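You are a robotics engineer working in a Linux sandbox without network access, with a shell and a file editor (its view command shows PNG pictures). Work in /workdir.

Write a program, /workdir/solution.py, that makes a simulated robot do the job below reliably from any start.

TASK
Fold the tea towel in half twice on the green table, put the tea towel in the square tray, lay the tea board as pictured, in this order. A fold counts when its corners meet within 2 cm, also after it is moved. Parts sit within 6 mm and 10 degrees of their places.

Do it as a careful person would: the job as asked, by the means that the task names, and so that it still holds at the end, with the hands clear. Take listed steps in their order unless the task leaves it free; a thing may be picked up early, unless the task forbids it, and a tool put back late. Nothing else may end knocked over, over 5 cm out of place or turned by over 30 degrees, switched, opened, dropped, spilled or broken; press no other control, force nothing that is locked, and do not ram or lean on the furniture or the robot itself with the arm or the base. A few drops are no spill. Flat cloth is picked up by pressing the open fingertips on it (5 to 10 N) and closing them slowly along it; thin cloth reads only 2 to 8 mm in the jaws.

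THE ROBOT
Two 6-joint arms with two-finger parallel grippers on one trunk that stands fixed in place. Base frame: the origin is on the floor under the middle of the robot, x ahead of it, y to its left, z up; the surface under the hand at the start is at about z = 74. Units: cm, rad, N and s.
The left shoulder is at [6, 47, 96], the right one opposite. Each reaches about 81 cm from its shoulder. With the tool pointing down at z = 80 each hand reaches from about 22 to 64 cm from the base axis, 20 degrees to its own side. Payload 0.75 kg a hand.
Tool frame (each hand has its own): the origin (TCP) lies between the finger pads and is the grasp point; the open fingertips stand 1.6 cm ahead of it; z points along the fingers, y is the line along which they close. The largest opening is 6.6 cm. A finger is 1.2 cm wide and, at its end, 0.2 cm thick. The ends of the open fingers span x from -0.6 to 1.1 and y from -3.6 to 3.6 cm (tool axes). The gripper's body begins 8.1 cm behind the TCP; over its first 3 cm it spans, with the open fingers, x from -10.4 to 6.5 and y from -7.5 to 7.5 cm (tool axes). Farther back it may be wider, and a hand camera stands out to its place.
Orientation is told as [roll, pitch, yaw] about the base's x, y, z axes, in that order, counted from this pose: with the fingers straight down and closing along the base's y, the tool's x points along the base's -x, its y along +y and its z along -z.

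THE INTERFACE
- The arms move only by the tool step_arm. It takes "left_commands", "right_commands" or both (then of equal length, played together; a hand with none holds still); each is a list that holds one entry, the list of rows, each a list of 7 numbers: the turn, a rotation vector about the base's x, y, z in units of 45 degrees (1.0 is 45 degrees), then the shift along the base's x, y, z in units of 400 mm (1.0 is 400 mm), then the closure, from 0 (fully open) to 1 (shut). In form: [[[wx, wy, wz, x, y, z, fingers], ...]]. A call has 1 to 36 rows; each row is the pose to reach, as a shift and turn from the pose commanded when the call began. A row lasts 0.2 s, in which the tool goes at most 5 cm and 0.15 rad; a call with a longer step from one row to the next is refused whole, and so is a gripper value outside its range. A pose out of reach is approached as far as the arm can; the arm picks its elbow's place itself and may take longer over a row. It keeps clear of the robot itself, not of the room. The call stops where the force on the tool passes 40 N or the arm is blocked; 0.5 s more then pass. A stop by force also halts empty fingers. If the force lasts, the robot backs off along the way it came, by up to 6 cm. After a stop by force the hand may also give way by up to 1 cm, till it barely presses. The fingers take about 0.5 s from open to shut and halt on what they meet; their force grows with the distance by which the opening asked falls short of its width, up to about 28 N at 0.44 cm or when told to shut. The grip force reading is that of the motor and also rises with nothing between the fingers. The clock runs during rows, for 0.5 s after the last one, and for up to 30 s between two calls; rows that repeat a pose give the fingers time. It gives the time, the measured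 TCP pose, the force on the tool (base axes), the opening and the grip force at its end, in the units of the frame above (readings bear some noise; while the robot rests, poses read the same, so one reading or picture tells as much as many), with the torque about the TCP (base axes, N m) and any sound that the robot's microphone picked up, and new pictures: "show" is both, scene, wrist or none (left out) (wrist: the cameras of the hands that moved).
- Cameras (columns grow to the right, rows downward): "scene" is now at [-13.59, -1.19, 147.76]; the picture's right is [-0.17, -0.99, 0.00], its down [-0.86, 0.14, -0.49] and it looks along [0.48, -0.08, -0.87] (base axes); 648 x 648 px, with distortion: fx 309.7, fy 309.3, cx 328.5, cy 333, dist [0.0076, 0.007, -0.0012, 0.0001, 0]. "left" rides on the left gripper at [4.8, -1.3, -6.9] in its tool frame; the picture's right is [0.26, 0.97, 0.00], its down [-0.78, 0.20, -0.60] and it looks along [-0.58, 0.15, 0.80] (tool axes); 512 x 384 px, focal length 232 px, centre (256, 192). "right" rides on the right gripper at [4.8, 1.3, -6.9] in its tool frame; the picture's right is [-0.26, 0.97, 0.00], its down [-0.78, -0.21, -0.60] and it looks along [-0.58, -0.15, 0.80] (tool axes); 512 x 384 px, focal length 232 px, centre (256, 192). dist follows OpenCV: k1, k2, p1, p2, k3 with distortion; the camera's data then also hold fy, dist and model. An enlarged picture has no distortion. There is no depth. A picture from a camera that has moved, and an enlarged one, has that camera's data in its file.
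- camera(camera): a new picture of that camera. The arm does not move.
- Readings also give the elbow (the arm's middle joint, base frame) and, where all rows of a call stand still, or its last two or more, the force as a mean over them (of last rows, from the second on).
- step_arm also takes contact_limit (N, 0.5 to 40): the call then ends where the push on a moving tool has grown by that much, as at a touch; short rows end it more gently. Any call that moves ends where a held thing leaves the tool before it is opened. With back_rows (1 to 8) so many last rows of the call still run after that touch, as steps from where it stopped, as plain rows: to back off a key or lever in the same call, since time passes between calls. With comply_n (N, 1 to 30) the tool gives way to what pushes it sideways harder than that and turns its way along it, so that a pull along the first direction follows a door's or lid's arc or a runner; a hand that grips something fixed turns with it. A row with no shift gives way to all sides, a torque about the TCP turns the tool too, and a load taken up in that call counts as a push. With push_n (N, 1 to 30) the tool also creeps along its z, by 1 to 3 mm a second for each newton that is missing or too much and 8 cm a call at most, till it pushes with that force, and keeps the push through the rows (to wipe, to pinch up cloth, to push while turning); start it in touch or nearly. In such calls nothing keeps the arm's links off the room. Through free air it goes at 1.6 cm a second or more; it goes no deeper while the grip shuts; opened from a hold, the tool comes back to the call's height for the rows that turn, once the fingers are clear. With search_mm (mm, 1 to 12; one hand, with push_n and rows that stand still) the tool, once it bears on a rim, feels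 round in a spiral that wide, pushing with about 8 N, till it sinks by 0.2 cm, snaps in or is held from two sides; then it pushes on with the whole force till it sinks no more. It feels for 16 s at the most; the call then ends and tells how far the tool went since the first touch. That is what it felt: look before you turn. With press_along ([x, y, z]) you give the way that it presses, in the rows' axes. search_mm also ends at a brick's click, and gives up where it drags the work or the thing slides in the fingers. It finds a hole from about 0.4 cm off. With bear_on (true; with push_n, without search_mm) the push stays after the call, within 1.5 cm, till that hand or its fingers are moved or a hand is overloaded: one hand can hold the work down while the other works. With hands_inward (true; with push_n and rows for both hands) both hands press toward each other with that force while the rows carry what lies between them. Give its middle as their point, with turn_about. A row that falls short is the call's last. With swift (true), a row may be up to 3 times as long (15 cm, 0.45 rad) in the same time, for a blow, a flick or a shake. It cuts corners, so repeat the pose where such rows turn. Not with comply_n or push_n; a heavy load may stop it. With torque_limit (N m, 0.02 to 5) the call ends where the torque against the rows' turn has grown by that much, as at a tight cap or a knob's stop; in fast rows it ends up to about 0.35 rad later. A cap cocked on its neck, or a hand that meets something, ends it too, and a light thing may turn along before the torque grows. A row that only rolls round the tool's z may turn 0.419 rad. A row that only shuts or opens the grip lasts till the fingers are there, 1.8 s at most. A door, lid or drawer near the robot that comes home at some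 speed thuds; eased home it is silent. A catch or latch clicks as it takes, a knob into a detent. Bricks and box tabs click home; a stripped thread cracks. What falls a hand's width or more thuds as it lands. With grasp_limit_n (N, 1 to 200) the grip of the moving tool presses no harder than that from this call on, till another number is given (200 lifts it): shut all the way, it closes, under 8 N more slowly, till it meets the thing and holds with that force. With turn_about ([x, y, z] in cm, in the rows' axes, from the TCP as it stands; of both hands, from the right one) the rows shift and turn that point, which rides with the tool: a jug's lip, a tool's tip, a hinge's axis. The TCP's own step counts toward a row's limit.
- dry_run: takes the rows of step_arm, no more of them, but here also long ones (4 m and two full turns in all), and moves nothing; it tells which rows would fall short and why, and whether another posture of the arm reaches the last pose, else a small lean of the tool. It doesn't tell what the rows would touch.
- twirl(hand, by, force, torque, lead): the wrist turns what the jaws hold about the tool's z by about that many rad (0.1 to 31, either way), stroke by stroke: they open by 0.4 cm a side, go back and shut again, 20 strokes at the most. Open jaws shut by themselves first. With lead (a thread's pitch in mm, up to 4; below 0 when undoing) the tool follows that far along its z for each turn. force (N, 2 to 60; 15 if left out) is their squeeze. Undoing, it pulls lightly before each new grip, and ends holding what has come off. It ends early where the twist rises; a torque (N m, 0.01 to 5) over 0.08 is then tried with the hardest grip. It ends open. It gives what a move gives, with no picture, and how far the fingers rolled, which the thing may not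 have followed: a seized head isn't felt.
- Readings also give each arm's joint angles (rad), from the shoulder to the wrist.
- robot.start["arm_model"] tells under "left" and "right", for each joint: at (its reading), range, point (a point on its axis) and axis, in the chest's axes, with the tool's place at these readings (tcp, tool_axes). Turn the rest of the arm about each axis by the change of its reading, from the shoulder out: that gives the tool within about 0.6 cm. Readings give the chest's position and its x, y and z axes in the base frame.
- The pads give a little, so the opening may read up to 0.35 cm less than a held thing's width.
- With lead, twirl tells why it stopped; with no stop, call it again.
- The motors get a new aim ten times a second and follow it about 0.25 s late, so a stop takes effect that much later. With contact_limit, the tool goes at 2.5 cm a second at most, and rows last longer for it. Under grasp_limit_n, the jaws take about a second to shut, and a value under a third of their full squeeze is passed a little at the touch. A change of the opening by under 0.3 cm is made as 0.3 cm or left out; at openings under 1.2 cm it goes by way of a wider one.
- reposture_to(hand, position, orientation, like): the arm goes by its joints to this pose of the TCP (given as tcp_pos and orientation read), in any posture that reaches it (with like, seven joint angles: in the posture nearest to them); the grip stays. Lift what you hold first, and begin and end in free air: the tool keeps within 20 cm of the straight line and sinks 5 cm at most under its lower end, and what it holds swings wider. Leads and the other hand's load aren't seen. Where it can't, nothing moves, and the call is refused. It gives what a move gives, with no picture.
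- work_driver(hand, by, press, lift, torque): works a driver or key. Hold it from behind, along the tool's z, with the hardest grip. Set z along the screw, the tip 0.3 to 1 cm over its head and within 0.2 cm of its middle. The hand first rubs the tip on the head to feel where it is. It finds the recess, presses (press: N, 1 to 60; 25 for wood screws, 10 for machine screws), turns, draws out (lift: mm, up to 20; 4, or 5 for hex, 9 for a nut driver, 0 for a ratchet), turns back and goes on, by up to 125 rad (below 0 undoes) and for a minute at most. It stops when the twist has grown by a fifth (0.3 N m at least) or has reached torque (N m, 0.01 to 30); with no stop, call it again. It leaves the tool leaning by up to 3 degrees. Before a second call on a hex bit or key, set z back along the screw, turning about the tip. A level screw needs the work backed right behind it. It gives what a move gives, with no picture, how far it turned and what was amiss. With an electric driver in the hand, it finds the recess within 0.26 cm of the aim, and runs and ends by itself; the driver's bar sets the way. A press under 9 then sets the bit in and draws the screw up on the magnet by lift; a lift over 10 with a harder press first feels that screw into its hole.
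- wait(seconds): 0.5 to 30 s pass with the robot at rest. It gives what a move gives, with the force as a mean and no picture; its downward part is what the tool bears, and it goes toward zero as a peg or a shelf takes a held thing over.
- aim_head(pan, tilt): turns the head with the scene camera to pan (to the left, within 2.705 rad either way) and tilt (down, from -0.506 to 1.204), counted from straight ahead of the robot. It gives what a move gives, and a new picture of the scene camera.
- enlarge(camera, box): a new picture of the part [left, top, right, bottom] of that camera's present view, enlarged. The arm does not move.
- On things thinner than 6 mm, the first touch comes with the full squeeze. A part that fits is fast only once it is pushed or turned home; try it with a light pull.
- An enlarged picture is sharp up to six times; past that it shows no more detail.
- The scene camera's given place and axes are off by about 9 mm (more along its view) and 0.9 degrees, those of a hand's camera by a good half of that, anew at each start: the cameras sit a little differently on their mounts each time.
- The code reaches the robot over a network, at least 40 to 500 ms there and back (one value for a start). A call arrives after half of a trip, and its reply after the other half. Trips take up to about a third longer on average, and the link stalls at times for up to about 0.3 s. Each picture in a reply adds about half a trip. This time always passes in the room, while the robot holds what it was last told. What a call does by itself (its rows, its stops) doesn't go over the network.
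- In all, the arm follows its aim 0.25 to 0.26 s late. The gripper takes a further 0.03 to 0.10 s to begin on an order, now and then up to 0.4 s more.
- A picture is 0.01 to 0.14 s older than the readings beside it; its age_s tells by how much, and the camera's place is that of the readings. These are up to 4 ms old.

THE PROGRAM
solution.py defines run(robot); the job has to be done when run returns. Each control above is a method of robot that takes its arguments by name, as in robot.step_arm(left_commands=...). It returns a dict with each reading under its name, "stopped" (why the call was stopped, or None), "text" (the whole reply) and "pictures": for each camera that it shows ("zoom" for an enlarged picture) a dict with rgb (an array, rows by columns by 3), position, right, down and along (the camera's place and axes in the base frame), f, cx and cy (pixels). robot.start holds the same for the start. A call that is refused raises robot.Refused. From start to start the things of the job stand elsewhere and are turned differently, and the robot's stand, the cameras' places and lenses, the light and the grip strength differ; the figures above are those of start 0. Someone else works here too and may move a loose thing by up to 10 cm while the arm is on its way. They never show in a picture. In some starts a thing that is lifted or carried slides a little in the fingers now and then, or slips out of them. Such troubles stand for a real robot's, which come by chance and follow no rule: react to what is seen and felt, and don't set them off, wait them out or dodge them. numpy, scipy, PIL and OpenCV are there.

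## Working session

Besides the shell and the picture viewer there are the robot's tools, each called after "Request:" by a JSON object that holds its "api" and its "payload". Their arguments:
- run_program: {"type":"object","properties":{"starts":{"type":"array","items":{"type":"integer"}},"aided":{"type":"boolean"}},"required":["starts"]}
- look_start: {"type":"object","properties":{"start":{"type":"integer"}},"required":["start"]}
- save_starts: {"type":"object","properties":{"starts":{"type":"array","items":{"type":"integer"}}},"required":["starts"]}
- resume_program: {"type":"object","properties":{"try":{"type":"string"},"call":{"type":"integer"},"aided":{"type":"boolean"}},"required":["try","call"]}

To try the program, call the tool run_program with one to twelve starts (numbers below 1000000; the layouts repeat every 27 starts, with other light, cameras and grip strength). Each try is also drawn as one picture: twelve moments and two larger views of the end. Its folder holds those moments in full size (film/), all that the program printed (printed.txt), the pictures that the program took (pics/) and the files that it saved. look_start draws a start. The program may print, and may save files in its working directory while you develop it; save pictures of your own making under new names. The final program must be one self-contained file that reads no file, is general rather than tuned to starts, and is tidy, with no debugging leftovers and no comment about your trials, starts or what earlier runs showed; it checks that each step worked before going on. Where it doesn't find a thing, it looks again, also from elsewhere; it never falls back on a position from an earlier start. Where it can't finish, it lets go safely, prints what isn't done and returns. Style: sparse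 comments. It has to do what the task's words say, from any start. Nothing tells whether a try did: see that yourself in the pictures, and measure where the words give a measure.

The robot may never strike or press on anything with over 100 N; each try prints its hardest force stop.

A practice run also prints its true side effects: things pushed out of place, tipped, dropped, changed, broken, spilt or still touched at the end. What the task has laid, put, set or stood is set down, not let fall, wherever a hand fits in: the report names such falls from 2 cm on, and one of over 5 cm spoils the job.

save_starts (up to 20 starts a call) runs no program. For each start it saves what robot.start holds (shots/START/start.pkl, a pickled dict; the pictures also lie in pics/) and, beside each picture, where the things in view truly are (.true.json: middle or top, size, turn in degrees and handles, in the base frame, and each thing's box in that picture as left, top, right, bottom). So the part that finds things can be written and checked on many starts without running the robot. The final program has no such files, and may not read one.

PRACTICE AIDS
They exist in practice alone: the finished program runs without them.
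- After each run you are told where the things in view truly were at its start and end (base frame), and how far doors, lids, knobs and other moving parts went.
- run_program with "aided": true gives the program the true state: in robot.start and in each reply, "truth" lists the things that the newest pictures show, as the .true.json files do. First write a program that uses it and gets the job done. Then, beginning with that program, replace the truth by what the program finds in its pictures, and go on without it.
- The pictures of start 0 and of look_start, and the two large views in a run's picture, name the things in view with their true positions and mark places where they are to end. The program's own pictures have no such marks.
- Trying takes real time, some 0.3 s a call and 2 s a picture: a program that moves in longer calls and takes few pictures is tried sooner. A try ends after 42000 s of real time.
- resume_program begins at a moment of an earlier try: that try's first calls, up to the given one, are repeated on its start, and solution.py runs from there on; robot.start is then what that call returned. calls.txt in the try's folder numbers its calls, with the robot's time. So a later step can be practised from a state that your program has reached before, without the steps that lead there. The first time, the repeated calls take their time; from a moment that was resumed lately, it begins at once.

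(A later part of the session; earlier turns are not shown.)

```bash
cd /workdir && cat build.sh && cat exp/dev.py && cat exp/t3.py && cat exp/e18.py && cat exp/r19.py exp/r20.py
```

```text
#!/bin/bash
# build.sh            -> final; build.sh exp/eN.py -> with dev hooks
cd /workdir
if [ -z "$1" ]; then cat src/*.py > solution.py; else cat src/*.py exp/dev.py "$@" > solution.py; fi
python3 -c "import ast;ast.parse(open('solution.py').read())"


import pickle, time, sys
np.set_printoptions(linewidth=200,suppress=True,precision=2)
_log=open('log.txt','w'); _t0=time.time()
def log(*a): print(*a,file=_log,flush=True)
class Spy:
    def __init__(s,robot): s._r=robot; s.start=robot.start; s.Refused=robot.Refused; s.n=0; s.truth={}; s.t=0; s._note(robot.start)
    def _note(s,r):
        s.t=r.get('time_s',s.t)
        if r.get('truth'):
            s.things=r['truth']; s.truth.update({t['name']:t for t in r['truth']})
    def __getattr__(s,k):
        f=getattr(s._r,k)
        def g(**kw):
            r=f(**kw); s.n+=1; s._note(r)
            if r.get('stopped'): log('   [call',s.n,'stopped]',r['stopped'][:90])
            return r
        return g
def say(rig,h,tag=''):
    l=rig.reading; p,R=rig.pose(h)
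    log(f'#{rig.robot.n} t={rig.robot.t} rt={time.time()-_t0:.0f}',tag,h,p,lean_and_yaw(h,p,R),'F',l[h+'_ft_force'],'open',l[h+'_opening'],l[h+'_grip_force'])
_adj=adjust
def adjust(rig,s,b):
    b,m=_adj(rig,s,b); log('adjust',b,[c[0][0] for c in s],m); return b,m
def dump_cal(rig,board,**kw):
    pickle.dump(dict(errors=rig.errors,head=rig.head_errors,board=board,mount=rig.mount,lens=rig.lens['scene'].__dict__,**kw),open('calib.pkl','wb'))
import functools, traceback
def trace(cls,*names):
    for name in names:
        def wrapit(f,name=name):
            @functools.wraps(f)
            def g(self,*a,**k):
                def sh(x):
                    if isinstance(x,Thing): return f'{x.kind.name}{x.foot}y{x.yaw:.2f}p{x.proof:.2f}'
                    if isinstance(x,Kind): return x.name
                    if isinstance(x,Cloth): return ''
                    if isinstance(x,Plan): return f'<{x.hand} c{x.cost:.1f} l{np.degrees(x.lean):.0f} {np.degrees(x.taking):.0f}>{np.degrees(x.setting):.0f}>'
                    if isinstance(x,np.ndarray): return str(x) if x.size<9 else '.'
                    if isinstance(x,(tuple,list)): return '('+','.join(map(sh,x))+')'
                    if callable(x): return 'f'
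                    if isinstance(x,float): return f'{x:.2f}'
                    return str(x)[:60]
                rb=self.rig.robot; pre=' '.join(map(sh,a)); n0=rb.n
                r=f(self,*a,**k)
                log(f'#{n0}-{rb.n} t={rb.t} rt={time.time()-_t0:.0f} {name} {pre} -> {sh(r)}')
                return r
            return g
        setattr(cls,name,wrapit(getattr(cls,name)))
def begin(robot):
    robot=Spy(robot); rig=Rig(robot); rig.park(); rig.aim_head(-0.08,0.87); pano=rig.raw_panorama(); board=calibrate(rig,pano)
    scene=Scene(rig,board,rig.calibrated('scene',pano)); dump_cal(rig,board,pano=pano.__dict__)
    log('scene',board,scene.tray,[(t.kind.name,t.foot[:2],round(t.proof,2)) for t in scene.loose])
    b=robot.truth.get('bamboo tea board'); robot.gauge=np.array(b['centre'][:2])-board[:2] if b else np.zeros(2); log('gauge',robot.gauge)
    return robot,rig,scene
KN={'cup stand':'cup stand','cup':'celadon cup','pot':'small clay pot','infuser':'steel infuser','lid':'clay lid'}
def true_of(rig,scene,kind,foot):
    T=[t for t in getattr(rig.robot,'things',[]) if t['name']==KN[kind.name]]
    if not T: return None
    t=min(T,key=lambda t:norm(np.array(t['centre'][:2])-foot[:2]))
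    return np.r_[np.array(t['centre'][:2])-rig.robot.gauge,t['foot_top_z'][0]],t.get('tilt')
def watch_porter():
    trace(Porter,'approach','take','carry','lay','set_aside','search')
    for name in ('observe','in_hand'):
        def w(f,name=name):
            def g(self,hand,a,*b):
                r=f(self,hand,a,*b); kind=a if b else a.kind; exp=b[0] if b else a.foot; got=r if b else (r.foot if r else None)
                t=true_of(self.rig,self.scene,kind,exp)
                log(f'   #{self.rig.robot.n} {name} {kind.name} exp',exp,'seen-exp',None if got is None else got-exp,'true-exp',t and t[0]-exp,'tilt',t and t[1],'' if b or not r else f'proof {r.proof:.2f} yaw {r.yaw:.2f}','open',self.rig.opening(hand))
                return r
            return g
        setattr(Porter,name,w(getattr(Porter,name)))
    def wg(f):
        def g(self,hand,position=None,axes=None,opening=None,**k):
            r=f(self,hand,position,axes,opening,**k)
            if position is not None: log('      go',position,'err',self.position(hand)-position)
            return r
        return g
    Rig.go=wg(Rig.go)
def final_report(rig,scene):
    rig.park(); rig.look('scene',at(scene.board,TABLE),22); T=rig.robot.things
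    b=[t for t in T if 'tea board' in t['name']][0]; B=np.array([*b['centre'][:2],np.radians(b['yaw'])])
    for t in T:
        if t['name'] in KN.values():
            p=(np.array(t['centre'][:2])-B[:2])@rz(B[2])[:2,:2]; R=np.vstack([POT_RING,STAND_RINGS]); d=(p-R)[np.argmin(norm(p-R))]
            log('FINAL',t['name'],d,'off %.2f'%norm(d),t['foot_top_z'],'tilt',t['tilt'],'yaw',t['yaw']-b['yaw'] if 'pot' in t['name'] else '')
def save_state(rig,scene,name='state',**kw):
    d=dict(rig={k:v for k,v in rig.__dict__.items() if k not in("robot","reading","lens","move")},lens={k:dict(rgb=v.rgb,f=v.f,centre=v.centre,position=v.position,axes=v.axes) for k,v in rig.lens.items()},
      scene={k:v for k,v in scene.__dict__.items() if k not in('rig','view','loose','laid')},loose=[(KINDS.index(t.kind),t.foot,t.yaw,t.proof) for t in scene.loose],laid=[(KINDS.index(t.kind),t.foot,t.yaw,t.proof) for t in scene.laid],gauge=rig.robot.gauge,n=rig.robot.n,**kw)
    rig.reading=rig.robot.wait(seconds=0.5); d['n']=rig.robot.n
    pickle.dump(d,open(name+'.pkl','wb')); log('STATE',name,'call',rig.robot.n,'t',rig.robot.t)
def load_state(robot,path):
    d=pickle.load(open(path,'rb')); robot=Spy(robot); robot.n=d['n']; robot.gauge=d['gauge']
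    rig=Rig.__new__(Rig); rig.__dict__.update(d['rig']); rig.robot=robot; rig.reading=robot.start; rig.lens={k:View(**v) for k,v in d['lens'].items()}
    scene=Scene.__new__(Scene); scene.__dict__.update(d['scene']); scene.rig=rig
    scene.loose,scene.laid=[[Thing(KINDS[k],f,y,p) for k,f,y,p in d[n]] for n in('loose','laid')]
    return robot,rig,scene
def towel_truth(rig):
    t=rig.robot.truth['tea towel']; return np.array(t['own_corners'])-at(rig.robot.gauge,0.)
def snap(rig,c,tag='',margin=21,z=TABLE,cam='scene'):
    v=rig.look(cam,at(c,z),margin); t=rig.robot.truth.get('tea towel',{})
    cv2.imwrite(f's{rig.robot.n:03d}_{tag}.png',v.rgb[...,::-1]); pickle.dump(dict(f=v.f,centre=v.centre,position=v.position,axes=v.axes,green=v.green,corners=towel_truth(rig)),open(f's{rig.robot.n:03d}_{tag}.pkl','wb'))
    log(f'#{rig.robot.n} t={rig.robot.t} rt={time.time()-_t0:.0f} SNAP {tag}',np.round(towel_truth(rig),1).tolist(),'open',t.get('lies_open'),'top',t.get('top_z'),'jaws',[rig.opening(h) for h in HANDS]); return v
def fingers(rig,h):
    p,a=rig.pose(h); o=rig.opening(h)/2
    return np.round([p+a@(PAD+[0,s*o,0])-[0,0,TABLE] for s in (1,-1)],2).tolist()
def watch_folder(detail=False):
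    trace(Folder,'fetch','unpinch','spread_by_one','stretch','trail','put_down','fold_once','fold_again','to_tray','lies_flat')
    def wrapm(name,after,before=None):
        f=getattr(Folder,name)
        def g(self,*a,**k):
            if before: before(self,*a)
            r=f(self,*a,**k); after(self,r,*a); return r
        setattr(Folder,name,g)
    def after_pinch(self,r,grips,*a):
        log(f'#{self.rig.robot.n} t={self.rig.robot.t} pinch',r,[(h,g.xy,round(np.degrees(g.yaw)),round(np.degrees(g.pitch)),'tip-aim',self.tips(h)-at(g.xy,TABLE),self.rig.opening(h)) for h,g in grips.items()])
    wrapm('pinch',after_pinch)
    def after_plan(self,r,cloth,*a): log('   plan',round(float(next(cloth.pairs())[0]),1),r and r[1:])
    wrapm('plan_spreading',after_plan)
    if detail:
        def mid(self): 
            hs=[h for h in HANDS if self.tips(h)[2]<TABLE+25] or HANDS; return np.mean([self.tips(h) for h in hs],0)
        def sn(self,tag): m=mid(self); snap(self.rig,m[:2],tag,13,max(TABLE,m[2]-6))
        def after_follow(self,r,steps):
            log('      follow',r,[(h,self.tips(h)-[0,0,TABLE],'err',self.rig.position(h)-p[0]) for h,p in steps[-1].items()])
            if len(steps)>1: sn(self,'f')
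        wrapm('follow',after_follow)
        wrapm('press',lambda self,r,grips,*a:log('      pressed',[(h,self.tips(h)-at(g.xy,TABLE)) for h,g in grips.items()]))
    def look(self,points,margin=3.0,floor=TABLE):
        rig=self.rig; view=rig.look("scene",at(points,floor),margin); t=rig.robot.truth.get('tea towel',{})
        n=f's{rig.robot.n:03d}'; cv2.imwrite(n+'.png',view.rgb[...,::-1]); tr=towel_truth(rig) if t else None
        pickle.dump(dict(f=view.f,centre=view.centre,position=view.position,axes=view.axes,green=view.green,corners=tr,floor=floor,ground=np.packbits(self.scene.ground),middle=(np.min(points,0)+np.max(points,0))/2,others=np.packbits(grown(self.scene.pixels_of_things(view),3))),open(n+'.pkl','wb'))
        log(f'#{rig.robot.n} t={rig.robot.t} rt={time.time()-_t0:.0f} SNAP',None if tr is None else np.round(tr-[0,0,TABLE],1).tolist(),'top',t.get('top_z'))
        return Cloth(view,(np.min(points,0)+np.max(points,0))/2,floor,grown(self.scene.pixels_of_things(view),3),self.scene.ground)
    Folder.look=look
def flaws(cl,w,l):
    try: log('   flaws',cl.flaws(w,l),'corners',cl.corners.tolist() and np.round(cl.corners,1).tolist())
    except Trouble as e: log('   flaws',e)
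def mism(rig):
    c=towel_truth(rig); return np.round(np.sort(cdist(c,c)[np.triu_indices(4,1)]),1).tolist()
def resume(robot,path,detail=True):
    d=pickle.load(open(path,'rb')); robot,rig,scene=load_state(robot,path); watch_folder(detail)
    F=Folder.__new__(Folder); F.rig,F.scene,F.porter=rig,scene,Porter(rig,scene); F.place=d['place']; F.home=F.place-2.3*AHEAD; F.zone=within(at(F.place,0.),FOLDING_SIZE,MAP.xy); F.map_room()
    return robot,rig,scene,F
import os
def rel(rig,out=AHEAD,order=None):
    c=towel_truth(rig); d=c[:,:2]-c[:,:2].mean(0); o=dict(zip('TABU',order))
    return ' '.join(f'{n}({d[o[n]]@out:.1f},{d[o[n]]@left_of(out):.1f},z{c[o[n],2]-TABLE:.1f})' for n in 'ATUB')+' top %.1f'%(rig.robot.truth['tea towel']['top_z']-TABLE)
def layers(c0,far):
    d=c0[:,:2]-c0[:,:2].mean(0); s=1 if far=='right' else -1
    return [int(np.argmax(d@(s*np.array(w)))) for w in ([1,1],[-1,1],[-1,-1],[1,-1])]
def strip_rel(rig,o):
    c=towel_truth(rig); return f'T-A {np.round(c[o[0]]-c[o[1]],1)[:2]} U-B {np.round(c[o[3]]-c[o[2]],1)[:2]}'
def absl(rig,o):
    c=towel_truth(rig)[o]-[0,0,TABLE]; return ' '.join(f'{n}({p[0]:.1f},{p[1]:.1f},z{p[2]:.1f})' for n,p in zip('ATUB',c[[1,0,3,2]]))
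def say2(*a): print(*a); log('>>>',*a)
class Enough(Exception): pass
def start_number(): return int(os.getcwd().split('start')[-1].split('/')[0].split('_')[0]) if 'start' in os.getcwd() else 0
def instrument(robot,rig,scene,F,limit=1e9,cycles=9,shots=True):
    prep=F.prepare; S=dict(k=0,phase=0,last=0,cycle=0,spin=0.)
    def prepare(area=False):
        cl=prep(area); S['k']+=1; save_state(rig,scene,f"st{robot.n+1:03d}",place=F.place,o=S.get('o'))
        log('   area %.2f'%(cl.area/TOWEL**2))
        return cl
    F.prepare=prepare
    def hook(name,f):
        g=getattr(F,name); setattr(F,name,lambda *a,**k:f(g,*a,**k))
    def carrying(g,c): r=g(c); S['spin']=r[2][1]; log('   carrying %.1f'%r[0],round(r[1].pitch,2),round(r[1].yaw,2),np.array(r[2][1:])); return r
    hook('plan_carrying',carrying)
    def turnplan(g,c):
        r=g(c)
        if S['phase']==2: log('   turning %.1f'%r[0],np.round(c,1).tolist())
        return r
    hook('plan_turning',turnplan)
    def halving(g,c,far): r=g(c,far); S.setdefault('fars',{})[far]=r[0]; S['far']=min(S['fars'],key=S['fars'].get); log('   halving',far,r[0],r[2]); return r
    hook('plan_halving',halving)
    def slide(g,gr,s): log('   slide',[(h,x.xy,round(x.pitch,2),np.atleast_2d(s[h])[-1]) for h,x in gr.items()]); return g(gr,s)
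    hook('slide',slide)
    def passes(g,*a):
        if robot.t>limit: raise Enough()
        return g(*a)
    hook('plan_spreading',passes)
    def spread(g):
        S['cycle']+=1
        if S['cycle']>cycles: raise Enough()
        k=S['k']; r=g(); say2('flat after',S['k']-k-1,'t',robot.t); return r
    hook('spread',spread)
    def shot(tag,wrists=''):
        if not shots: return
        hands=HANDS if S['phase']==2 else ['left']; tag=tag if S['phase']==2 else 't'+tag
        tp=[rig.position(h)+TIP*rig.axes(h)[:,2] for h in hands]; m=np.mean(tp,0); snap(rig,m[:2],tag,15,max(TABLE,m[2]-6))
        log('   @',tag,'jaws',*[rig.opening(h) for h in hands],'tips',*[np.round(p-[0,0,TABLE],1) for p in tp],absl(rig,S['o']))
        for h in hands:
            if h[0] in wrists: p=F.tips(h); snap(rig,p[:2],tag+h[0].upper(),6.5,p[2]+1.0,h)
    def phase(n):
        def f(g,*a,**k):
            S['phase']=S['last']=n
            if n==1: S['c0']=towel_truth(rig); S['fars']={}; log('   before',mism(rig))
            try: return g(*a,**k)
            finally:
                S['phase']=0
                if n==1: S['o']=layers(S['c0'],S['far']); log('LAYERS',S['o'])
        return f
    hook('fold_once',phase(1)); hook('fold_again',phase(2)); hook('to_tray',phase(3))
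    def stage(g,cl):
        r=g(cl); o=S['o']
        try: fl=cl.flaws(TOWEL/2,TOWEL/2); fl=f'{np.round(fl[0],1)} {fl[1]:.1f} {fl[2]:.1f} ev {cl.evenness():.2f} corners {np.round(cl.corners,1).tolist()}'
        except Trouble: fl='-'
        log('   @ stage',r,absl(rig,o),fl); m=mism(rig)
        say2(('','fold1','fold2','tray')[S['last']],'stage',r,*((m[1],strip_rel(rig,o)) if m[2]>20 else (m[-1],rel(rig,heading(S['spin']) if S['last']==3 else AHEAD,o))))
        return r
    hook('stage',stage)
    def clamp(g,*a):
        r=g(*a); say2('jaws',[rig.opening(h) for h in a[0]]) if not r else log('   jaws',[rig.opening(h) for h in a[0]]); shot('took','l'); return r
    hook('clamp',clamp)
    def enter(g,*a): r=g(*a); shot('in','lr'); return r
    hook('enter',enter)
    def follow(g,steps,**k):
        r=g(steps,**k)
        if S['phase']==2 and k.get('rows')==3: shot('rise','lr')
        if S['phase']==2 and k.get('rows')==4 or S['phase']==3 and k.get('speed')==1.8: shot('land')
        return r
    hook('follow',follow)
    def pressed(g,grips,push):
        r=g(grips,push)
        if S['phase']>=2: log('      press',*[np.round(F.tips(h)-at(x.xy,x.floor),2) for h,x in grips.items()])
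        if S['phase']==3 and 'left' in grips and shots: p=F.tips('left'); snap(rig,p[:2],'toutL',6.5,p[2]+1.0,'left')
        return r
    hook('press',pressed)
    def turning(g,grips,starts,corners):
        r=g(grips,starts,corners)
        if S['phase']==2 and rig.closure['left']==1: log('   @ aim',np.round(corners,2).tolist(),'starts',starts,'end',[np.round(p+TIP*a[:,2],2) for p,a in r[-1].values()])
        return r
    hook('turning',turning)
    return S
def keep(rig,v,tag,**kw):
    cv2.imwrite(f'w{rig.robot.n:04d}_{tag}.jpg',v.rgb[...,::-1],[cv2.IMWRITE_JPEG_QUALITY,95]); pickle.dump(dict(f=v.f,centre=v.centre,position=v.position,axes=v.axes,green=v.green,**kw),open(f'w{rig.robot.n:04d}_{tag}.pkl','wb'))
def watch_board():
    trace(Porter,'take','carry','set_aside','search','judge','recheck','make_way')
    for name in ('set_down','travel'):
        def w(f,name=name):
            def g(self,*a):
                r=f(self,*a)
                if not r: log('   FAILED',name)
                return r
            return g
        setattr(Porter,name,w(getattr(Porter,name)))
    lk=Rig.look
    def look(self,*a,**k): self.robot.view=lk(self,*a,**k); return self.robot.view
    Rig.look=look
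    for name in ('observe','in_hand'):
        def w(f,name=name):
            def g(self,hand,a,*b):
                r=f(self,hand,a,*b); kind=a if b else a.kind; exp=b[0] if b else a.foot; got=r[0] if b else (r.foot if r else None)
                t=true_of(self.rig,self.scene,kind,exp); keep(self.rig,self.rig.robot.view,name,kind=kind.name,exp=exp,true=t)
                log(f'   #{self.rig.robot.n} {name} {kind.name} exp',exp,'seen-exp',None if got is None else got-exp,'true-exp',t and t[0]-exp,'tilt',t and t[1],'lev %.1f'%np.degrees(norm(turn_vector(r[1]))) if b else '' if not r else f'{np.degrees(r.tilt):.1f} proof {r.proof:.2f}','open',self.rig.opening(hand))
                return r
            return g
        setattr(Porter,name,w(getattr(Porter,name)))
    fb=Scene.follow_board
    def follow_board(self,view):
        b=self.board; fb(self,view); t=self.rig.robot.truth.get('bamboo tea board')
        if b is not self.board: log('   BOARD moved',self.board-b,'true-mine',t and np.array(t['centre'][:2])-self.rig.robot.gauge-self.board[:2])
    Scene.follow_board=follow_board
def board_only(robot):
    robot,rig,scene=begin(robot); watch_board(); P=Porter(rig,scene)
    try: P.lay_board()
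    except Trouble as e: say2('trouble',e); give_up(rig)
    except Exception: log(traceback.format_exc()); print('crash'); give_up(rig)
    final_report(rig,scene); say2('t',robot.t)
def whole(robot,limit,cycles,shots=True):
    robot,rig,scene=begin(robot); watch_folder(); watch_board(); trace(Folder,'smooth','comb','swivel','retrieve','rub','square_up')
    P=Porter(rig,scene); F=Folder(rig,scene,P); log('zone',F.place); instrument(robot,rig,scene,F,limit,cycles,shots)
    for step in (F.fold_and_stow,P.lay_board):
        try: step()
        except Enough: say2('enough'); rig.park()
        except Trouble as e: say2('trouble',e); give_up(rig)
        except Exception: log(traceback.format_exc()); print('crash'); give_up(rig)
    final_report(rig,scene)
STARTS=[34,37,38,40,42,43,45,46,47,49,31,66]
def run(robot):
    k=STARTS.index(start_number())
    V.update(lateral=0.4*(k%2),square=k//2%2,narrow=(4.9,4.5,4.9)[k%3],depth=(2.0,2.0,1.6)[k%3]); log(V)
    whole(robot,360,1)
def run(robot): board_only(robot)
```

```bash
cd /workdir && cat src/h_folder.py | head -480
```

```text
# ---------------------------------------------------------------- handling the towel

PAD = np.array([0.5, 0.0, TIP])
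SIDE = {"left": 1, "right": -1}
AHEAD = np.array([1.0, 0.0])
PRESSING = {"press_along": [0, 0, -1]}
PITCHES = np.radians([0, 12, 22, 30, 36, 42, 48, 54, -12, -22, -30])
DRIFT = 0.6
INSET = 3.6
V = {"narrow": 4.9, "depth": 2.0, "apart": 0.5, "bias": 0.6, "narrow2": 4.6, "depth2": 2.4, "square": 1}
RIDGE_INSET, FLAP, TRAY_FLAP = 1.9, 2.8, 5.3
SCOOP_ROLL, SCOOP_JAWS = 1.45, 3.8
SCOOP_PITCHES = {0.75: 0.0, 0.7: 0.1, 0.65: 0.2, 0.85: 0.4, 0.6: 0.8, 0.55: 1.6, 0.5: 3.0}
# The steps of turning an end over, as (part of the way, height, pitch, roll), and changes to them with their costs.
TURN = np.array([[0.08, 2.8, 0.78, 1.6], [0.28, 6.5, 1.05, 2.2], [0.48, 9.9, 1.2, 3.1], [0.68, 9.2, 1.2, 3.7],
                 [0.87, 6.0, 1.0, 4.0], [0.96, 3.4, 0.85, 4.15], [1.0, 1.6, 0.78, 4.2]])
DODGES = sorted((1.5 * rise + 4 * abs(pitch) - 4 * roll, (0, rise, pitch, roll))
                for rise, pitch, roll in product((0, 0.8, 1.6), (0, -0.1, 0.1, -0.2, 0.2, -0.35), (0, -0.3)))
TWIST = 1.9


def touching(point, axes):
    return point - axes @ PAD, axes


def holding(hand, xy, height, yaw, lean=np.zeros(2)):
    """The pose with the fingertips at a point, leant along a vector and as much farther out as the reach needs."""
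    point = at(xy, TABLE + height)
    leans = lean + np.arange(0, 1.3, 0.01)[:, None] * heading(bearing(hand, point))
    fingers = at(unit(leans) * np.sin(norm(leans))[:, None], -np.cos(norm(leans)))
    stretch = norm(point - (HAND_LENGTH + TIP) * fingers - SHOULDER[hand])
    lean = leans[np.argmin(np.maximum(stretch - 2 * norm(leans), 56.6))]
    return touching(point, tool(yaw, norm(lean), angle_of(lean)))


def clamping(xy, height, yaw, pitch, roll):
    """The pose with the shut fingertips at a point, pointing along the yaw and rolled about themselves."""
    axes = tool(yaw, pitch, yaw) @ rz(roll)
    return at(xy, TABLE + height) - TIP * axes[:, 2], axes


def hand_gap(step):
    left, right = (position + gripper_points(4.0)[0] @ axes.T for position, axes in step.values())
    return cdist(left, right).min()


def inward_lean(span):
    """How far two hands have to lean toward each other to pinch a span apart without touching."""
    return np.clip(1.0 - 0.034 * span, 0.25, 0.75)


def blend(first, last, part):
    return first + part * (last - first)


def cheapest(ways):
    """Of ways that begin with their cost, the first that costs least."""
    return min(ways, key=lambda way: way[0])


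def folded(middle, length):
    """The corners of the folded towel lying straight ahead: near left, near right, far right, far left."""
    return middle + SQUARE[[1, 2, 3, 0]] * [length, TOWEL / 2]


def mirrored(point, corners):
    """Where a point near the near end comes to lie when that end is laid on the far one."""
    near_left, near_right, far_right, far_left = corners
    near, far = unit(near_right - near_left), unit(far_right - far_left)
    return far_left + ((point - near_left) @ near) * far - ((point - near_left) @ left_of(near)) * left_of(far)


def turning(hand, grip, start, corners, steps):
    """The poses of a hand that turns the near end over like a page; it comes down farther out, its other side up."""
    end = mirrored(start, corners) + [-V["bias"], SIDE[hand] * V["apart"]]
    spin = wrap(angle_of(mirrored(start + heading(grip.yaw), corners) - mirrored(start, corners)) - grip.yaw)
    return [clamping(blend(start, end, part), height, grip.yaw + spin * part, pitch, -SIDE[hand] * roll)
            for part, height, pitch, roll in steps]


def headroom(swept):
    """How tall a thing may be at each place of the table while the hands go through some poses."""
    points = np.vstack([position + gripper_points(SCOOP_JAWS)[0] @ axes.T for position, axes in swept])
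    lowest = np.full(MAP.shape, 99, np.float32)
    np.minimum.at(lowest, MAP.index(points), points[:, 2] - TABLE - 1.3)
    return cv2.erode(lowest, disc(2.4 / MAP.step))


@dataclass
class Grip:
    """A place to pinch the cloth. The fingers close across the yaw and lean along it."""
    xy: np.ndarray
    yaw: float
    pitch: float = 0.0
    tilt: float = 0.0
    floor: float = TABLE
    roll: float = 0.0

    def pose(self, height=0.0):
        axes = turn(self.tilt * at(heading(self.yaw), 0.0)) @ tool(self.yaw, self.pitch, self.yaw) @ rz(self.roll)
        return touching(at(self.xy, self.floor + height + 0.6 * abs(np.sin(self.pitch))), axes)

    @property
    def lean(self):
        return self.pitch * heading(self.yaw)

    def moved(self, shift):
        return replace(self, xy=self.xy + shift)

    def inside(self, hand, depth):
        """The place of a finger in the arch that this grip has raised, some way inside the border."""
        return self.xy + (depth - RIDGE_INSET) * heading(self.yaw) - 0.2 * SIDE[hand] * left_of(heading(self.yaw))

    def scooping(self, hand, depth, width):
        """This grip rolled over its far finger, which then lies on the table in line with the arch."""
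        rolled = replace(self, roll=-SIDE[hand] * SCOOP_ROLL)
        middle = at(self.inside(hand, depth), TABLE - 0.3) + rolled.pose()[1] @ (PAD - [0, SIDE[hand] * width / 2, TIP])
        return replace(rolled, xy=middle[:2], floor=middle[2])


@dataclass
class Page:
    """A hand's part in the second fold: its grips that gather, enter and clamp, and its steps that turn the end over."""
    gather: Grip
    entry: Grip
    end: Grip
    steps: np.ndarray

    def sweep(self, hand, corners):
        scoops = [grip.scooping(hand, depth, SCOOP_JAWS).pose() for grip, depth in ((self.entry, -1.5), (self.entry, 2), (self.end, 2))]
        return [self.gather.pose(), *scoops, *turning(hand, self.end, self.end.xy, corners, self.steps)]


def poses(grips, height=0.0):
    return {hand: grip.pose(height) for hand, grip in grips.items()}


def together(left, right, gap=2.8):
    """Join the costed grips of two hands into pairs that keep clear of each other, the best first."""
    pairs = sorted(((a + b, {"left": one, "right": two}) for a, one in left for b, two in right), key=lambda pair: pair[0])
    return (pair for pair in pairs if hand_gap(poses(pair[1])) > gap)


class Folder:
    """Spreads the towel, folds it twice and lays it in the tray."""

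    def __init__(self, rig, scene, porter):
        self.rig, self.scene, self.porter = rig, scene, porter
        self.place = scene.folding_place()
        self.map_room(scene.loose)
        self.strip, self.square, swept = self.plan_places()
        elbow_room = np.array([self.place[0] - 7, max(self.place[1], -5), 0])
        bare = within(at(self.place, 0.0), FOLDING_SIZE, MAP.xy) | within(elbow_room, np.array([22, 30]), MAP.xy)
        self.headroom = np.where(bare, 0, headroom(swept))

    def plan_places(self):
        """Where the towel lies best when folded once and twice, and the poses that the hands go through there."""
        grid = Grid((self.edge + TOWEL / 2 + 0.5, self.place[1] - 8), (self.place[0] + 2, self.place[1] + 11), 1.25)
        costs = np.array([[min(self.plan_turning(folded(xy, TOWEL))[0] + self.crowding(at(xy, 0.0), (TOWEL - 1, TOWEL / 2 - 1)), 30)
                           for xy in row] for row in grid.xy])
        costs += ndimage.gaussian_filter(costs, 1.0, mode="constant", cval=15)
        strip = grid.peak(-costs - 0.3 * norm(grid.xy - self.place + [2.3, 0]))
        squares = strip + TOWEL / 4 * AHEAD + Grid((-12, -6), (1, 7), 3).xy.reshape(-1, 2)
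        square = min(squares, key=lambda xy: 0.3 * norm(xy - strip - TOWEL / 4 * AHEAD) + self.crowding(at(xy, 0.0), (TOWEL / 2,) * 2)
                     + sum(min(self.plan_taking(folded(xy + [1, miss], TOWEL / 2))[0], 15) for miss in (-1.5, 1.5)))
        pages, (_, grip, helper) = self.plan_turning(folded(strip, TOWEL))[1], self.plan_taking(folded(square, TOWEL / 2))
        if not (pages and helper):
            raise Trouble("there is no room to fold the towel")
        swept = [pose for hand in HANDS for pose in pages[hand].sweep(hand, folded(strip, TOWEL))]
        return strip, square, swept + [helper.pose(), *(grip.scooping("left", depth, SCOOP_JAWS).pose() for depth in (-1.5, 2))]

    def prepare(self):
        """Look over the table, clear the folding place and see how the towel lies."""
        self.scene.survey()
        self.porter.clear(self.headroom)
        self.map_room()
        if not self.scene.towel.any():
            raise Trouble("the towel is not in sight")
        outline = MAP.outline(self.scene.towel)
        return self.look(outline, floor=self.scene.floor(outline.mean(0)))

    def map_room(self, without=()):
        heights = self.scene.heights(without, towel=0)
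        self.room = Room(heights)
        self.free = MAP.distance_to((heights > TABLE) | ~self.scene.ground)
        self.edge = self.scene.front_edge(self.place[1])

    def crowding(self, place, size):
        """What it costs to let the towel cover a rectangle that comes near other things or the table's edge."""
        return 8 * max(0, 1.5 - self.free[within(place, np.array(size), MAP.xy)].min()) ** 2

    def look(self, points, margin=3.0, floor=TABLE):
        view = self.rig.look("scene", at(points, floor), margin)
        middle = (np.min(points, 0) + np.max(points, 0)) / 2
        return Cloth(view, middle, floor, grown(self.scene.pixels_of_things(view), 3), self.scene.ground)

    def effort(self, steps, opening=4.0, apart=2.4, twist=1.0):
        """What a series of poses of one or both hands costs; infinite if one is blocked or out of reach."""
        worst = max(strain(hand, *pose, twist) for step in steps for hand, pose in step.items())
        if worst > 1:
            return np.inf
        spare = min(self.room.spare(*pose, opening) for step in steps for pose in step.values())
        gap = min(hand_gap(step) for step in steps) if len(steps[0]) == 2 else np.inf
        if spare < 0.1 or gap < apart:
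            return np.inf
        return 1.5 * worst ** 2 + 3 * max(0, 1 - spare) + 0.5 * max(0, 4 - gap)

    def grips_at(self, hand, xy, yaw, turns=(0.0,), pitches=PITCHES, tilt=0.0, floor=TABLE):
        """The ways to pinch at a point with their costs, the best first."""
        grips = [(Grip(xy, yaw + turned, pitch, tilt, floor), 1.5 * abs(turned) + abs(pitch)) for turned in turns for pitch in pitches]
        ways = [(cost + self.effort([{hand: grip.pose()}]), grip) for grip, cost in grips]
        return sorted((way for way in ways if way[0] < np.inf), key=lambda way: way[0])

    def follow(self, steps, **options):
        """Go through poses; tells whether that went undisturbed."""
        return not self.rig.move({hand: [(*step[hand], None) for step in steps] for hand in steps[0]}, **options)

    def lift(self, steps):
        """Go through poses after a pinch. The first one takes the pressure off, so that the others are met."""
        return self.follow(steps[:1], speed=1.5) and self.follow(steps[1:], speed=2.5, spin=0.09)

    def tips(self, hand):
        position, axes = self.rig.pose(hand)
        return position + axes @ PAD

    def holds(self, hand):
        return self.rig.closure[hand] == 1 and 0.08 < self.rig.opening(hand) < 2.0

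    def hover(self, grips, width):
        near = all(norm(self.rig.position(hand) - grip.pose()[0]) < 8 for hand, grip in grips.items())
        self.rig.move({hand: [(*grip.pose(height), width) for height in (15, 4)[near:]] for hand, grip in grips.items()})

    def press(self, grips, push):
        """Bring the fingertips down on the cloth; tells whether nothing was in the way."""
        aims = {hand: replace(grip, xy=grip.xy - DRIFT * heading(bearing(hand, grip.xy))) for hand, grip in grips.items()}
        if not all(self.follow([poses(aims, height)], rows=2) for height in (2, 0.7)):
            return False
        self.rig.move({hand: [(None, None, None)] for hand in grips}, rows=5, push_n=push, **PRESSING)
        return all(self.tips(hand)[2] < grip.floor + 2.6 for hand, grip in grips.items())

    def press_true(self, grips, push):
        """Press on the cloth, again with a better aim if the fingertips came down beside their places."""
        rig, aims = self.rig, dict(grips)
        for left in (2, 1, 0):
            if not self.press(aims, push):
                return False
            misses = {hand: self.tips(hand)[:2] - grips[hand].xy for hand in aims}
            aims = {hand: replace(aim, xy=aim.xy - 0.8 * misses[hand]) for hand, aim in aims.items()
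                    if np.hypot(misses[hand] @ left_of(heading(aim.yaw)), 0.5 * misses[hand] @ heading(aim.yaw)) > 0.22}
            if not aims or not left:
                return True
            self.follow([{hand: (rig.position(hand) + 3 * UP, rig.axes(hand)) for hand in aims}], rows=2)

    def gather(self, grips, narrow):
        """Press the open fingertips on the cloth and close them part way; gives the grips on the arch that this raises."""
        rig = self.rig
        self.hover(grips, JAW)
        if not self.press_true(grips, 6.0):
            return None
        before = {hand: self.tips(hand)[:2] for hand in grips}
        rig.move({hand: [(None, None, narrow)] for hand in grips}, rows=5, push_n=6.0, grasp_limit_n=200, **PRESSING)
        return {hand: replace(grip, xy=grip.xy + self.tips(hand)[:2] - before[hand]) for hand, grip in grips.items()}

    def pinch(self, grips, width, least=0.08, attempts=3):
        """Press the open fingertips on the cloth and close them, till they hold at least some thickness."""
        rig = self.rig
        self.hover(grips, width)
        empty = grips
        for attempt in range(attempts):
            if not self.press(empty, 6.0 + attempt):
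                return False
            for _ in range(3):
                if not rig.move({hand: [(None, None, 0.0)] for hand in empty}, rows=int(2 + 1.2 * width), push_n=6.0 + attempt, grasp_limit_n=200, **PRESSING):
                    break
            empty = {hand: grip for hand, grip in empty.items() if not self.holds(hand) or rig.opening(hand) < least}
            if not empty:
                break
            rig.move({hand: [(rig.position(hand) + 3 * UP, None, None), (None, None, width + 0.4 * (attempt + 1))]
                      for hand in empty}, rows=2)
        return not empty

    def release(self, hands, width=3.0, sweep=np.zeros(2)):
        """Open the fingers, moving by sweep meanwhile, and take the hands away."""
        rig = self.rig
        dips = {hand: width / 2 * abs(rig.axes(hand)[2, 1]) for hand in hands}
        rig.move({hand: [(rig.position(hand) + at(sweep, dips[hand]), None, width)] for hand in hands}, rows=4)
        self.leave(hands)

    def unpinch(self, sweep):
        """Open the fingers while they press on the cloth and sweep on, which irons out what they held."""
        rig = self.rig
        ends = {hand: rig.position(hand) + at(sweep, 0.0) for hand in HANDS}
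        low = [hand for hand in HANDS if self.tips(hand)[2] < TABLE + 2
               and self.room.spare(ends[hand] - (self.tips(hand)[2] - TABLE - 0.5) * UP, rig.axes(hand), 4.0) > 0.3]
        if len(low) < 2:
            rig.move({hand: [(None, None, 3.0)] for hand in HANDS if hand not in low}, rows=4)
        if low:
            rig.move({hand: [(None, None, None)] for hand in low}, rows=4, push_n=3.0, **PRESSING)
            rig.move({hand: [(ends[hand] + (rig.position(hand) - ends[hand]) * UP, None, 4.0)] for hand in low},
                     rows=6, push_n=3.0, **PRESSING)
        self.leave(HANDS)

    def leave(self, hands):
        rig = self.rig
        rig.move({hand: [(rig.position(hand) + 3 * UP - 3 * rig.axes(hand)[:, 2], None, None)] for hand in hands}, rows=2)
        rig.park()

    def put_down(self):
        """Lay down whatever the hands still hold, on the folding place."""
        rig = self.rig
        hands = [hand for hand in HANDS if self.holds(hand)]
        if len(hands) == 1 and self.tips(hands[0])[2] > TABLE + 8:
            rig.park([other(hands[0])])
            return self.trail(hands[0])
        if hands:
            rig.move({hand: [(rig.position(hand) - max(self.tips(hand)[2] - TABLE - 2, 0) * UP, None, None)]
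                      for hand in hands}, speed=2.5)
        return self.release(HANDS)

    # ------------------------------------------------------------ spreading

    def fetch(self, cloth):
        """Press on the crumpled towel and slide it to where both hands reach all round it."""
        goal = np.array([self.place[0] + 1, np.clip(0, self.place[1] - 5, self.place[1] + 5)])
        ways = [(cost + self.effort([{hand: replace(grip, xy=goal).pose()}]), hand, grip) for hand in HANDS
                for cost, grip in self.grips_at(hand, cloth.middle, bearing(hand, cloth.middle), (0.0, -0.3, 0.3))[:4]]
        cost, hand, grip = min(ways, key=lambda way: way[0], default=(np.inf,) * 3)
        if cost == np.inf or norm(goal - cloth.middle) < 4:
            return False
        self.hover({hand: grip}, JAW)
        if self.press({hand: grip}, 3.0):
            self.rig.go(hand, at(goal - cloth.middle, 0.0) + self.rig.position(hand), speed=1.0, push_n=3.0, **PRESSING)
        self.leave([hand])
        return True

    def trail(self, hand):
        """Let the towel hang from one hand and draw it out across the folding place."""
        yaw = bearing(hand, self.place)
        lift = [{hand: holding(hand, blend(self.tips(hand)[:2], self.place, 0.7), 33, yaw)}]
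        strokes = [[{hand: holding(hand, self.place + along * direction, height, yaw)}
                    for along, height in ((-12, 38), (-12, 38), (-9, 29), (-1, 19), (7, 9), (11, 4), (11, 1.5))]
                   for direction in heading(np.arange(0.4, 6.3, np.pi / 4))]
        if self.follow(lift, speed=3):
            self.follow(min(strokes, key=self.effort), speed=2.2)
        self.release([hand])

    def spread_by_one(self, cloth, attempt):
        """Draw the towel out by a corner, or by what looks most like one."""
        ways = []
        for index, bend, match in cloth.tips:
            xy = cloth.outline[index] + (4.5 if match > 0.9 else 2.5) * left_of(cloth.tangents[index])
            for hand in HANDS:
                for cost, grip in self.grips_at(hand, xy, bearing(hand, xy), (0.0, -0.6, 0.6))[:1]:
                    ways.append((0.1 * cost - match - 0.1 * bend - 0.3 * (match > 0.9), hand, grip))
        if not ways:
            raise Trouble("the towel is out of reach")
        _, hand, grip = sorted(ways, key=lambda way: way[0])[attempt % 3 % len(ways)]
        if self.pinch({hand: grip}, 3.6):
            above = holding(hand, blend(grip.xy, cloth.middle, 0.6), 18, grip.yaw, grip.lean)
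            self.follow([{hand: grip.pose(4)}, {hand: above}], speed=2.5)
        self.put_down()

    def hanging(self, ahead, height, span, tilt=0.0):
        """Both hands holding the towel across the folding place, some way ahead of its middle."""
        return {hand: holding(hand, self.place + [ahead, side * span / 2], height, -side * np.pi / 2,
                              [tilt, -side * inward_lean(span)]) for hand, side in SIDE.items()}

    def lifting(self, grips, middle):
        """From the pinches up to where the towel hangs free, across the folding place."""
        centre = (grips["left"].xy + grips["right"].xy) / 2
        chord = grips["left"].xy - grips["right"].xy
        span, spin = norm(chord) - 0.6, wrap(np.pi / 2 - angle_of(chord))
        steps = [poses(grips, 3)]
        for xy, height, part in ((blend(centre, middle, 0.3), 10, 0.05), (blend(centre, middle, 0.7), 18, 0.2),
                                 (blend(middle, self.place, 0.2), 24, 0.4), (blend(middle, self.place, 0.5), 28, 0.6),
                                 (blend(middle, self.place, 0.8), 30, 0.8), (self.place, 30, 1.0)):
            across = heading(angle_of(chord) + part * spin)
            steps.append({})
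            for hand, side in SIDE.items():
                grip = grips[hand]
                yaw = grip.yaw + part * (spin + wrap(-side * np.pi / 2 - spin - grip.yaw))
                lean = blend(grip.lean, -side * inward_lean(span) * across, min(1, 2 * part))
                steps[-1][hand] = holding(hand, xy + side * span / 2 * across, height, yaw, lean)
        return steps

    def raised(self, step):
        """A step with each hand lifted a little where it would touch something."""
        rises = np.arange(0, 3.6, 0.5)
        return {hand: (position + next((rise for rise in rises if self.room.spare(position + rise * UP, axes, 3.0) > 0.3), 0) * UP, axes)
                for hand, (position, axes) in step.items()}

    def laying(self, span, sense):
        """The cost and the poses of a stroke that lays the hanging towel down, as long as the hands reach.

        Coming down, the hands point onward and go back a little, so that the hem does not get under the towel.
        """
        drop = TOWEL - INSET - 1.7
        parts = np.array([0, 0, 0.04, 0.17, 0.35, 0.58, 0.78, 0.9, 1.03, 1.02, 0.96])
        heights = (drop + 5, drop + 5, drop + 2.8, drop, drop - 3.7, drop - 8.2, 10.5, 7.5, 4.2, 2.2, 0.9)
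        tilts = sense * np.array([0, 0, 0, 0, 0, 0.15, 0.35, 0.55, 0.7, 0.65, 0.1])
        edge = self.edge - self.place[0]
        ends = sense * np.array([-17, 9.3])
        best = np.inf, None
        for shift, share in product((0, 1.5, 3, 4.5, 7, 10), (1.0, 0.5)):
            first, last = np.maximum(ends - shift, np.minimum(ends, edge + (0.5 if sense > 0 else 8.5)))
            level = [self.hanging(ahead, height, span, tilt)
                     for ahead, height, tilt in zip(blend(first, last, parts), heights, share * tilts)]
            steps = list(map(self.raised, level))
            cost = self.effort(steps, 3.0) + 0.2 * shift + 0.6 * (np.ptp(ends) - abs(last - first)) + 3 * (1 - share)
            cost += 0.6 * sum(steps[-1][hand][0][2] - level[-1][hand][0][2] for hand in HANDS)
            best = (cost, steps) if cost < best[0] else best
            if best[0] < 0.2 * shift + 1.5:
                break
        return best

    def plan_spreading(self, cloth, flip=False, crosswise=0.0):
        """The best way to lift the towel with both hands: the grips, the sense of the stroke, whether it is taut."""
        @cache
        def ways(hand, index, sector):
            xy = cloth.outline[index] + INSET * left_of(cloth.tangents[index])
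            return self.grips_at(hand, xy, sector * 0.05, (0.0, -0.25, 0.25, -0.5, 0.5))[:16]

        strokes = {sense: self.laying(18.0, sense)[0] + 2.5 * (sense < 0) for sense in (1, -1)}
        best, plan = -np.inf, None
        for worth, first, second, taut in islice(cloth.pairs(crosswise), 120):
            if worth < best + 2:
                break
            along = angle_of(cloth.outline[second] - cloth.outline[first])
            yaws = along + np.clip(wrap(angle_of(cloth.tangents[[first, second]]) - along), -0.5, 0.5) + [0, np.pi]
            for side, hands in ((1, HANDS[::-1]), (-1, HANDS)):
                if side * np.sin(along) < -0.35:
                    continue
                sense = -side if flip else side
                choices = {hand: ways(hand, index, round(yaw / 0.05)) for hand, index, yaw in zip(hands, (first, second), yaws)}
                for cost, grips in islice(together(**choices), 3):
                    cost += self.effort(self.lifting(grips, cloth.middle), 0.5) + strokes[sense] - min(strokes.values())
                    if worth - cost > best:
                        best, plan = worth - cost, (grips, sense, taut)
        return plan

    def span(self):
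        return norm(self.tips("left") - self.tips("right"))

    def stretch(self):
        """Draw the hands apart till the cloth between them holds them back."""
        span = self.span()
        while span < 23 and all(map(self.holds, HANDS)):
            before = span
            stopped = not self.follow([self.hanging(0, 30, span + 2)], rows=3)
            span = self.span()
            if stopped or span < before + 1.0:
                return span - 1.0
        return span

    def spread_by_two(self, cloth, grips, sense, taut):
        """Lift the towel with both hands and lay it down in one stroke that smooths it."""
        if self.pinch(grips, 3.4) and self.lift(self.lifting(grips, cloth.middle)):
            _, stroke = self.laying(self.span() if taut else self.stretch(), sense)
            if stroke and all(map(self.holds, HANDS)) and self.follow(stroke, speed=2.2):
                return self.unpinch(3.0 * sense * AHEAD)
        return self.put_down()

    def touches(self, hand, xy, floor=TABLE):
        """The ways to press a fingertip on a point with their costs, the best first."""
        return self.grips_at(hand, xy, bearing(hand, xy), (0.0, -0.4, 0.4, -0.8, 0.8), floor=floor)

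    def slide(self, grips, shifts):
        """Press fingertips on the cloth and slide each through its shifts."""
        rig = self.rig
        self.hover(grips, 0.8)
        if self.press(grips, 3.0):
            ways = {hand: rig.position(hand) + at(np.atleast_2d(shifts[hand]), 0.0) for hand in grips}
            speed = np.clip(max(np.abs(shift).max() for shift in shifts.values()) / 10, 0.5, 1.2)
            rig.move({hand: [(point, None, None) for point in way] for hand, way in ways.items()},
                     speed=speed, push_n=3.0, **PRESSING)
        self.leave(list(grips))

    def smooth(self, cloth, tried):
```

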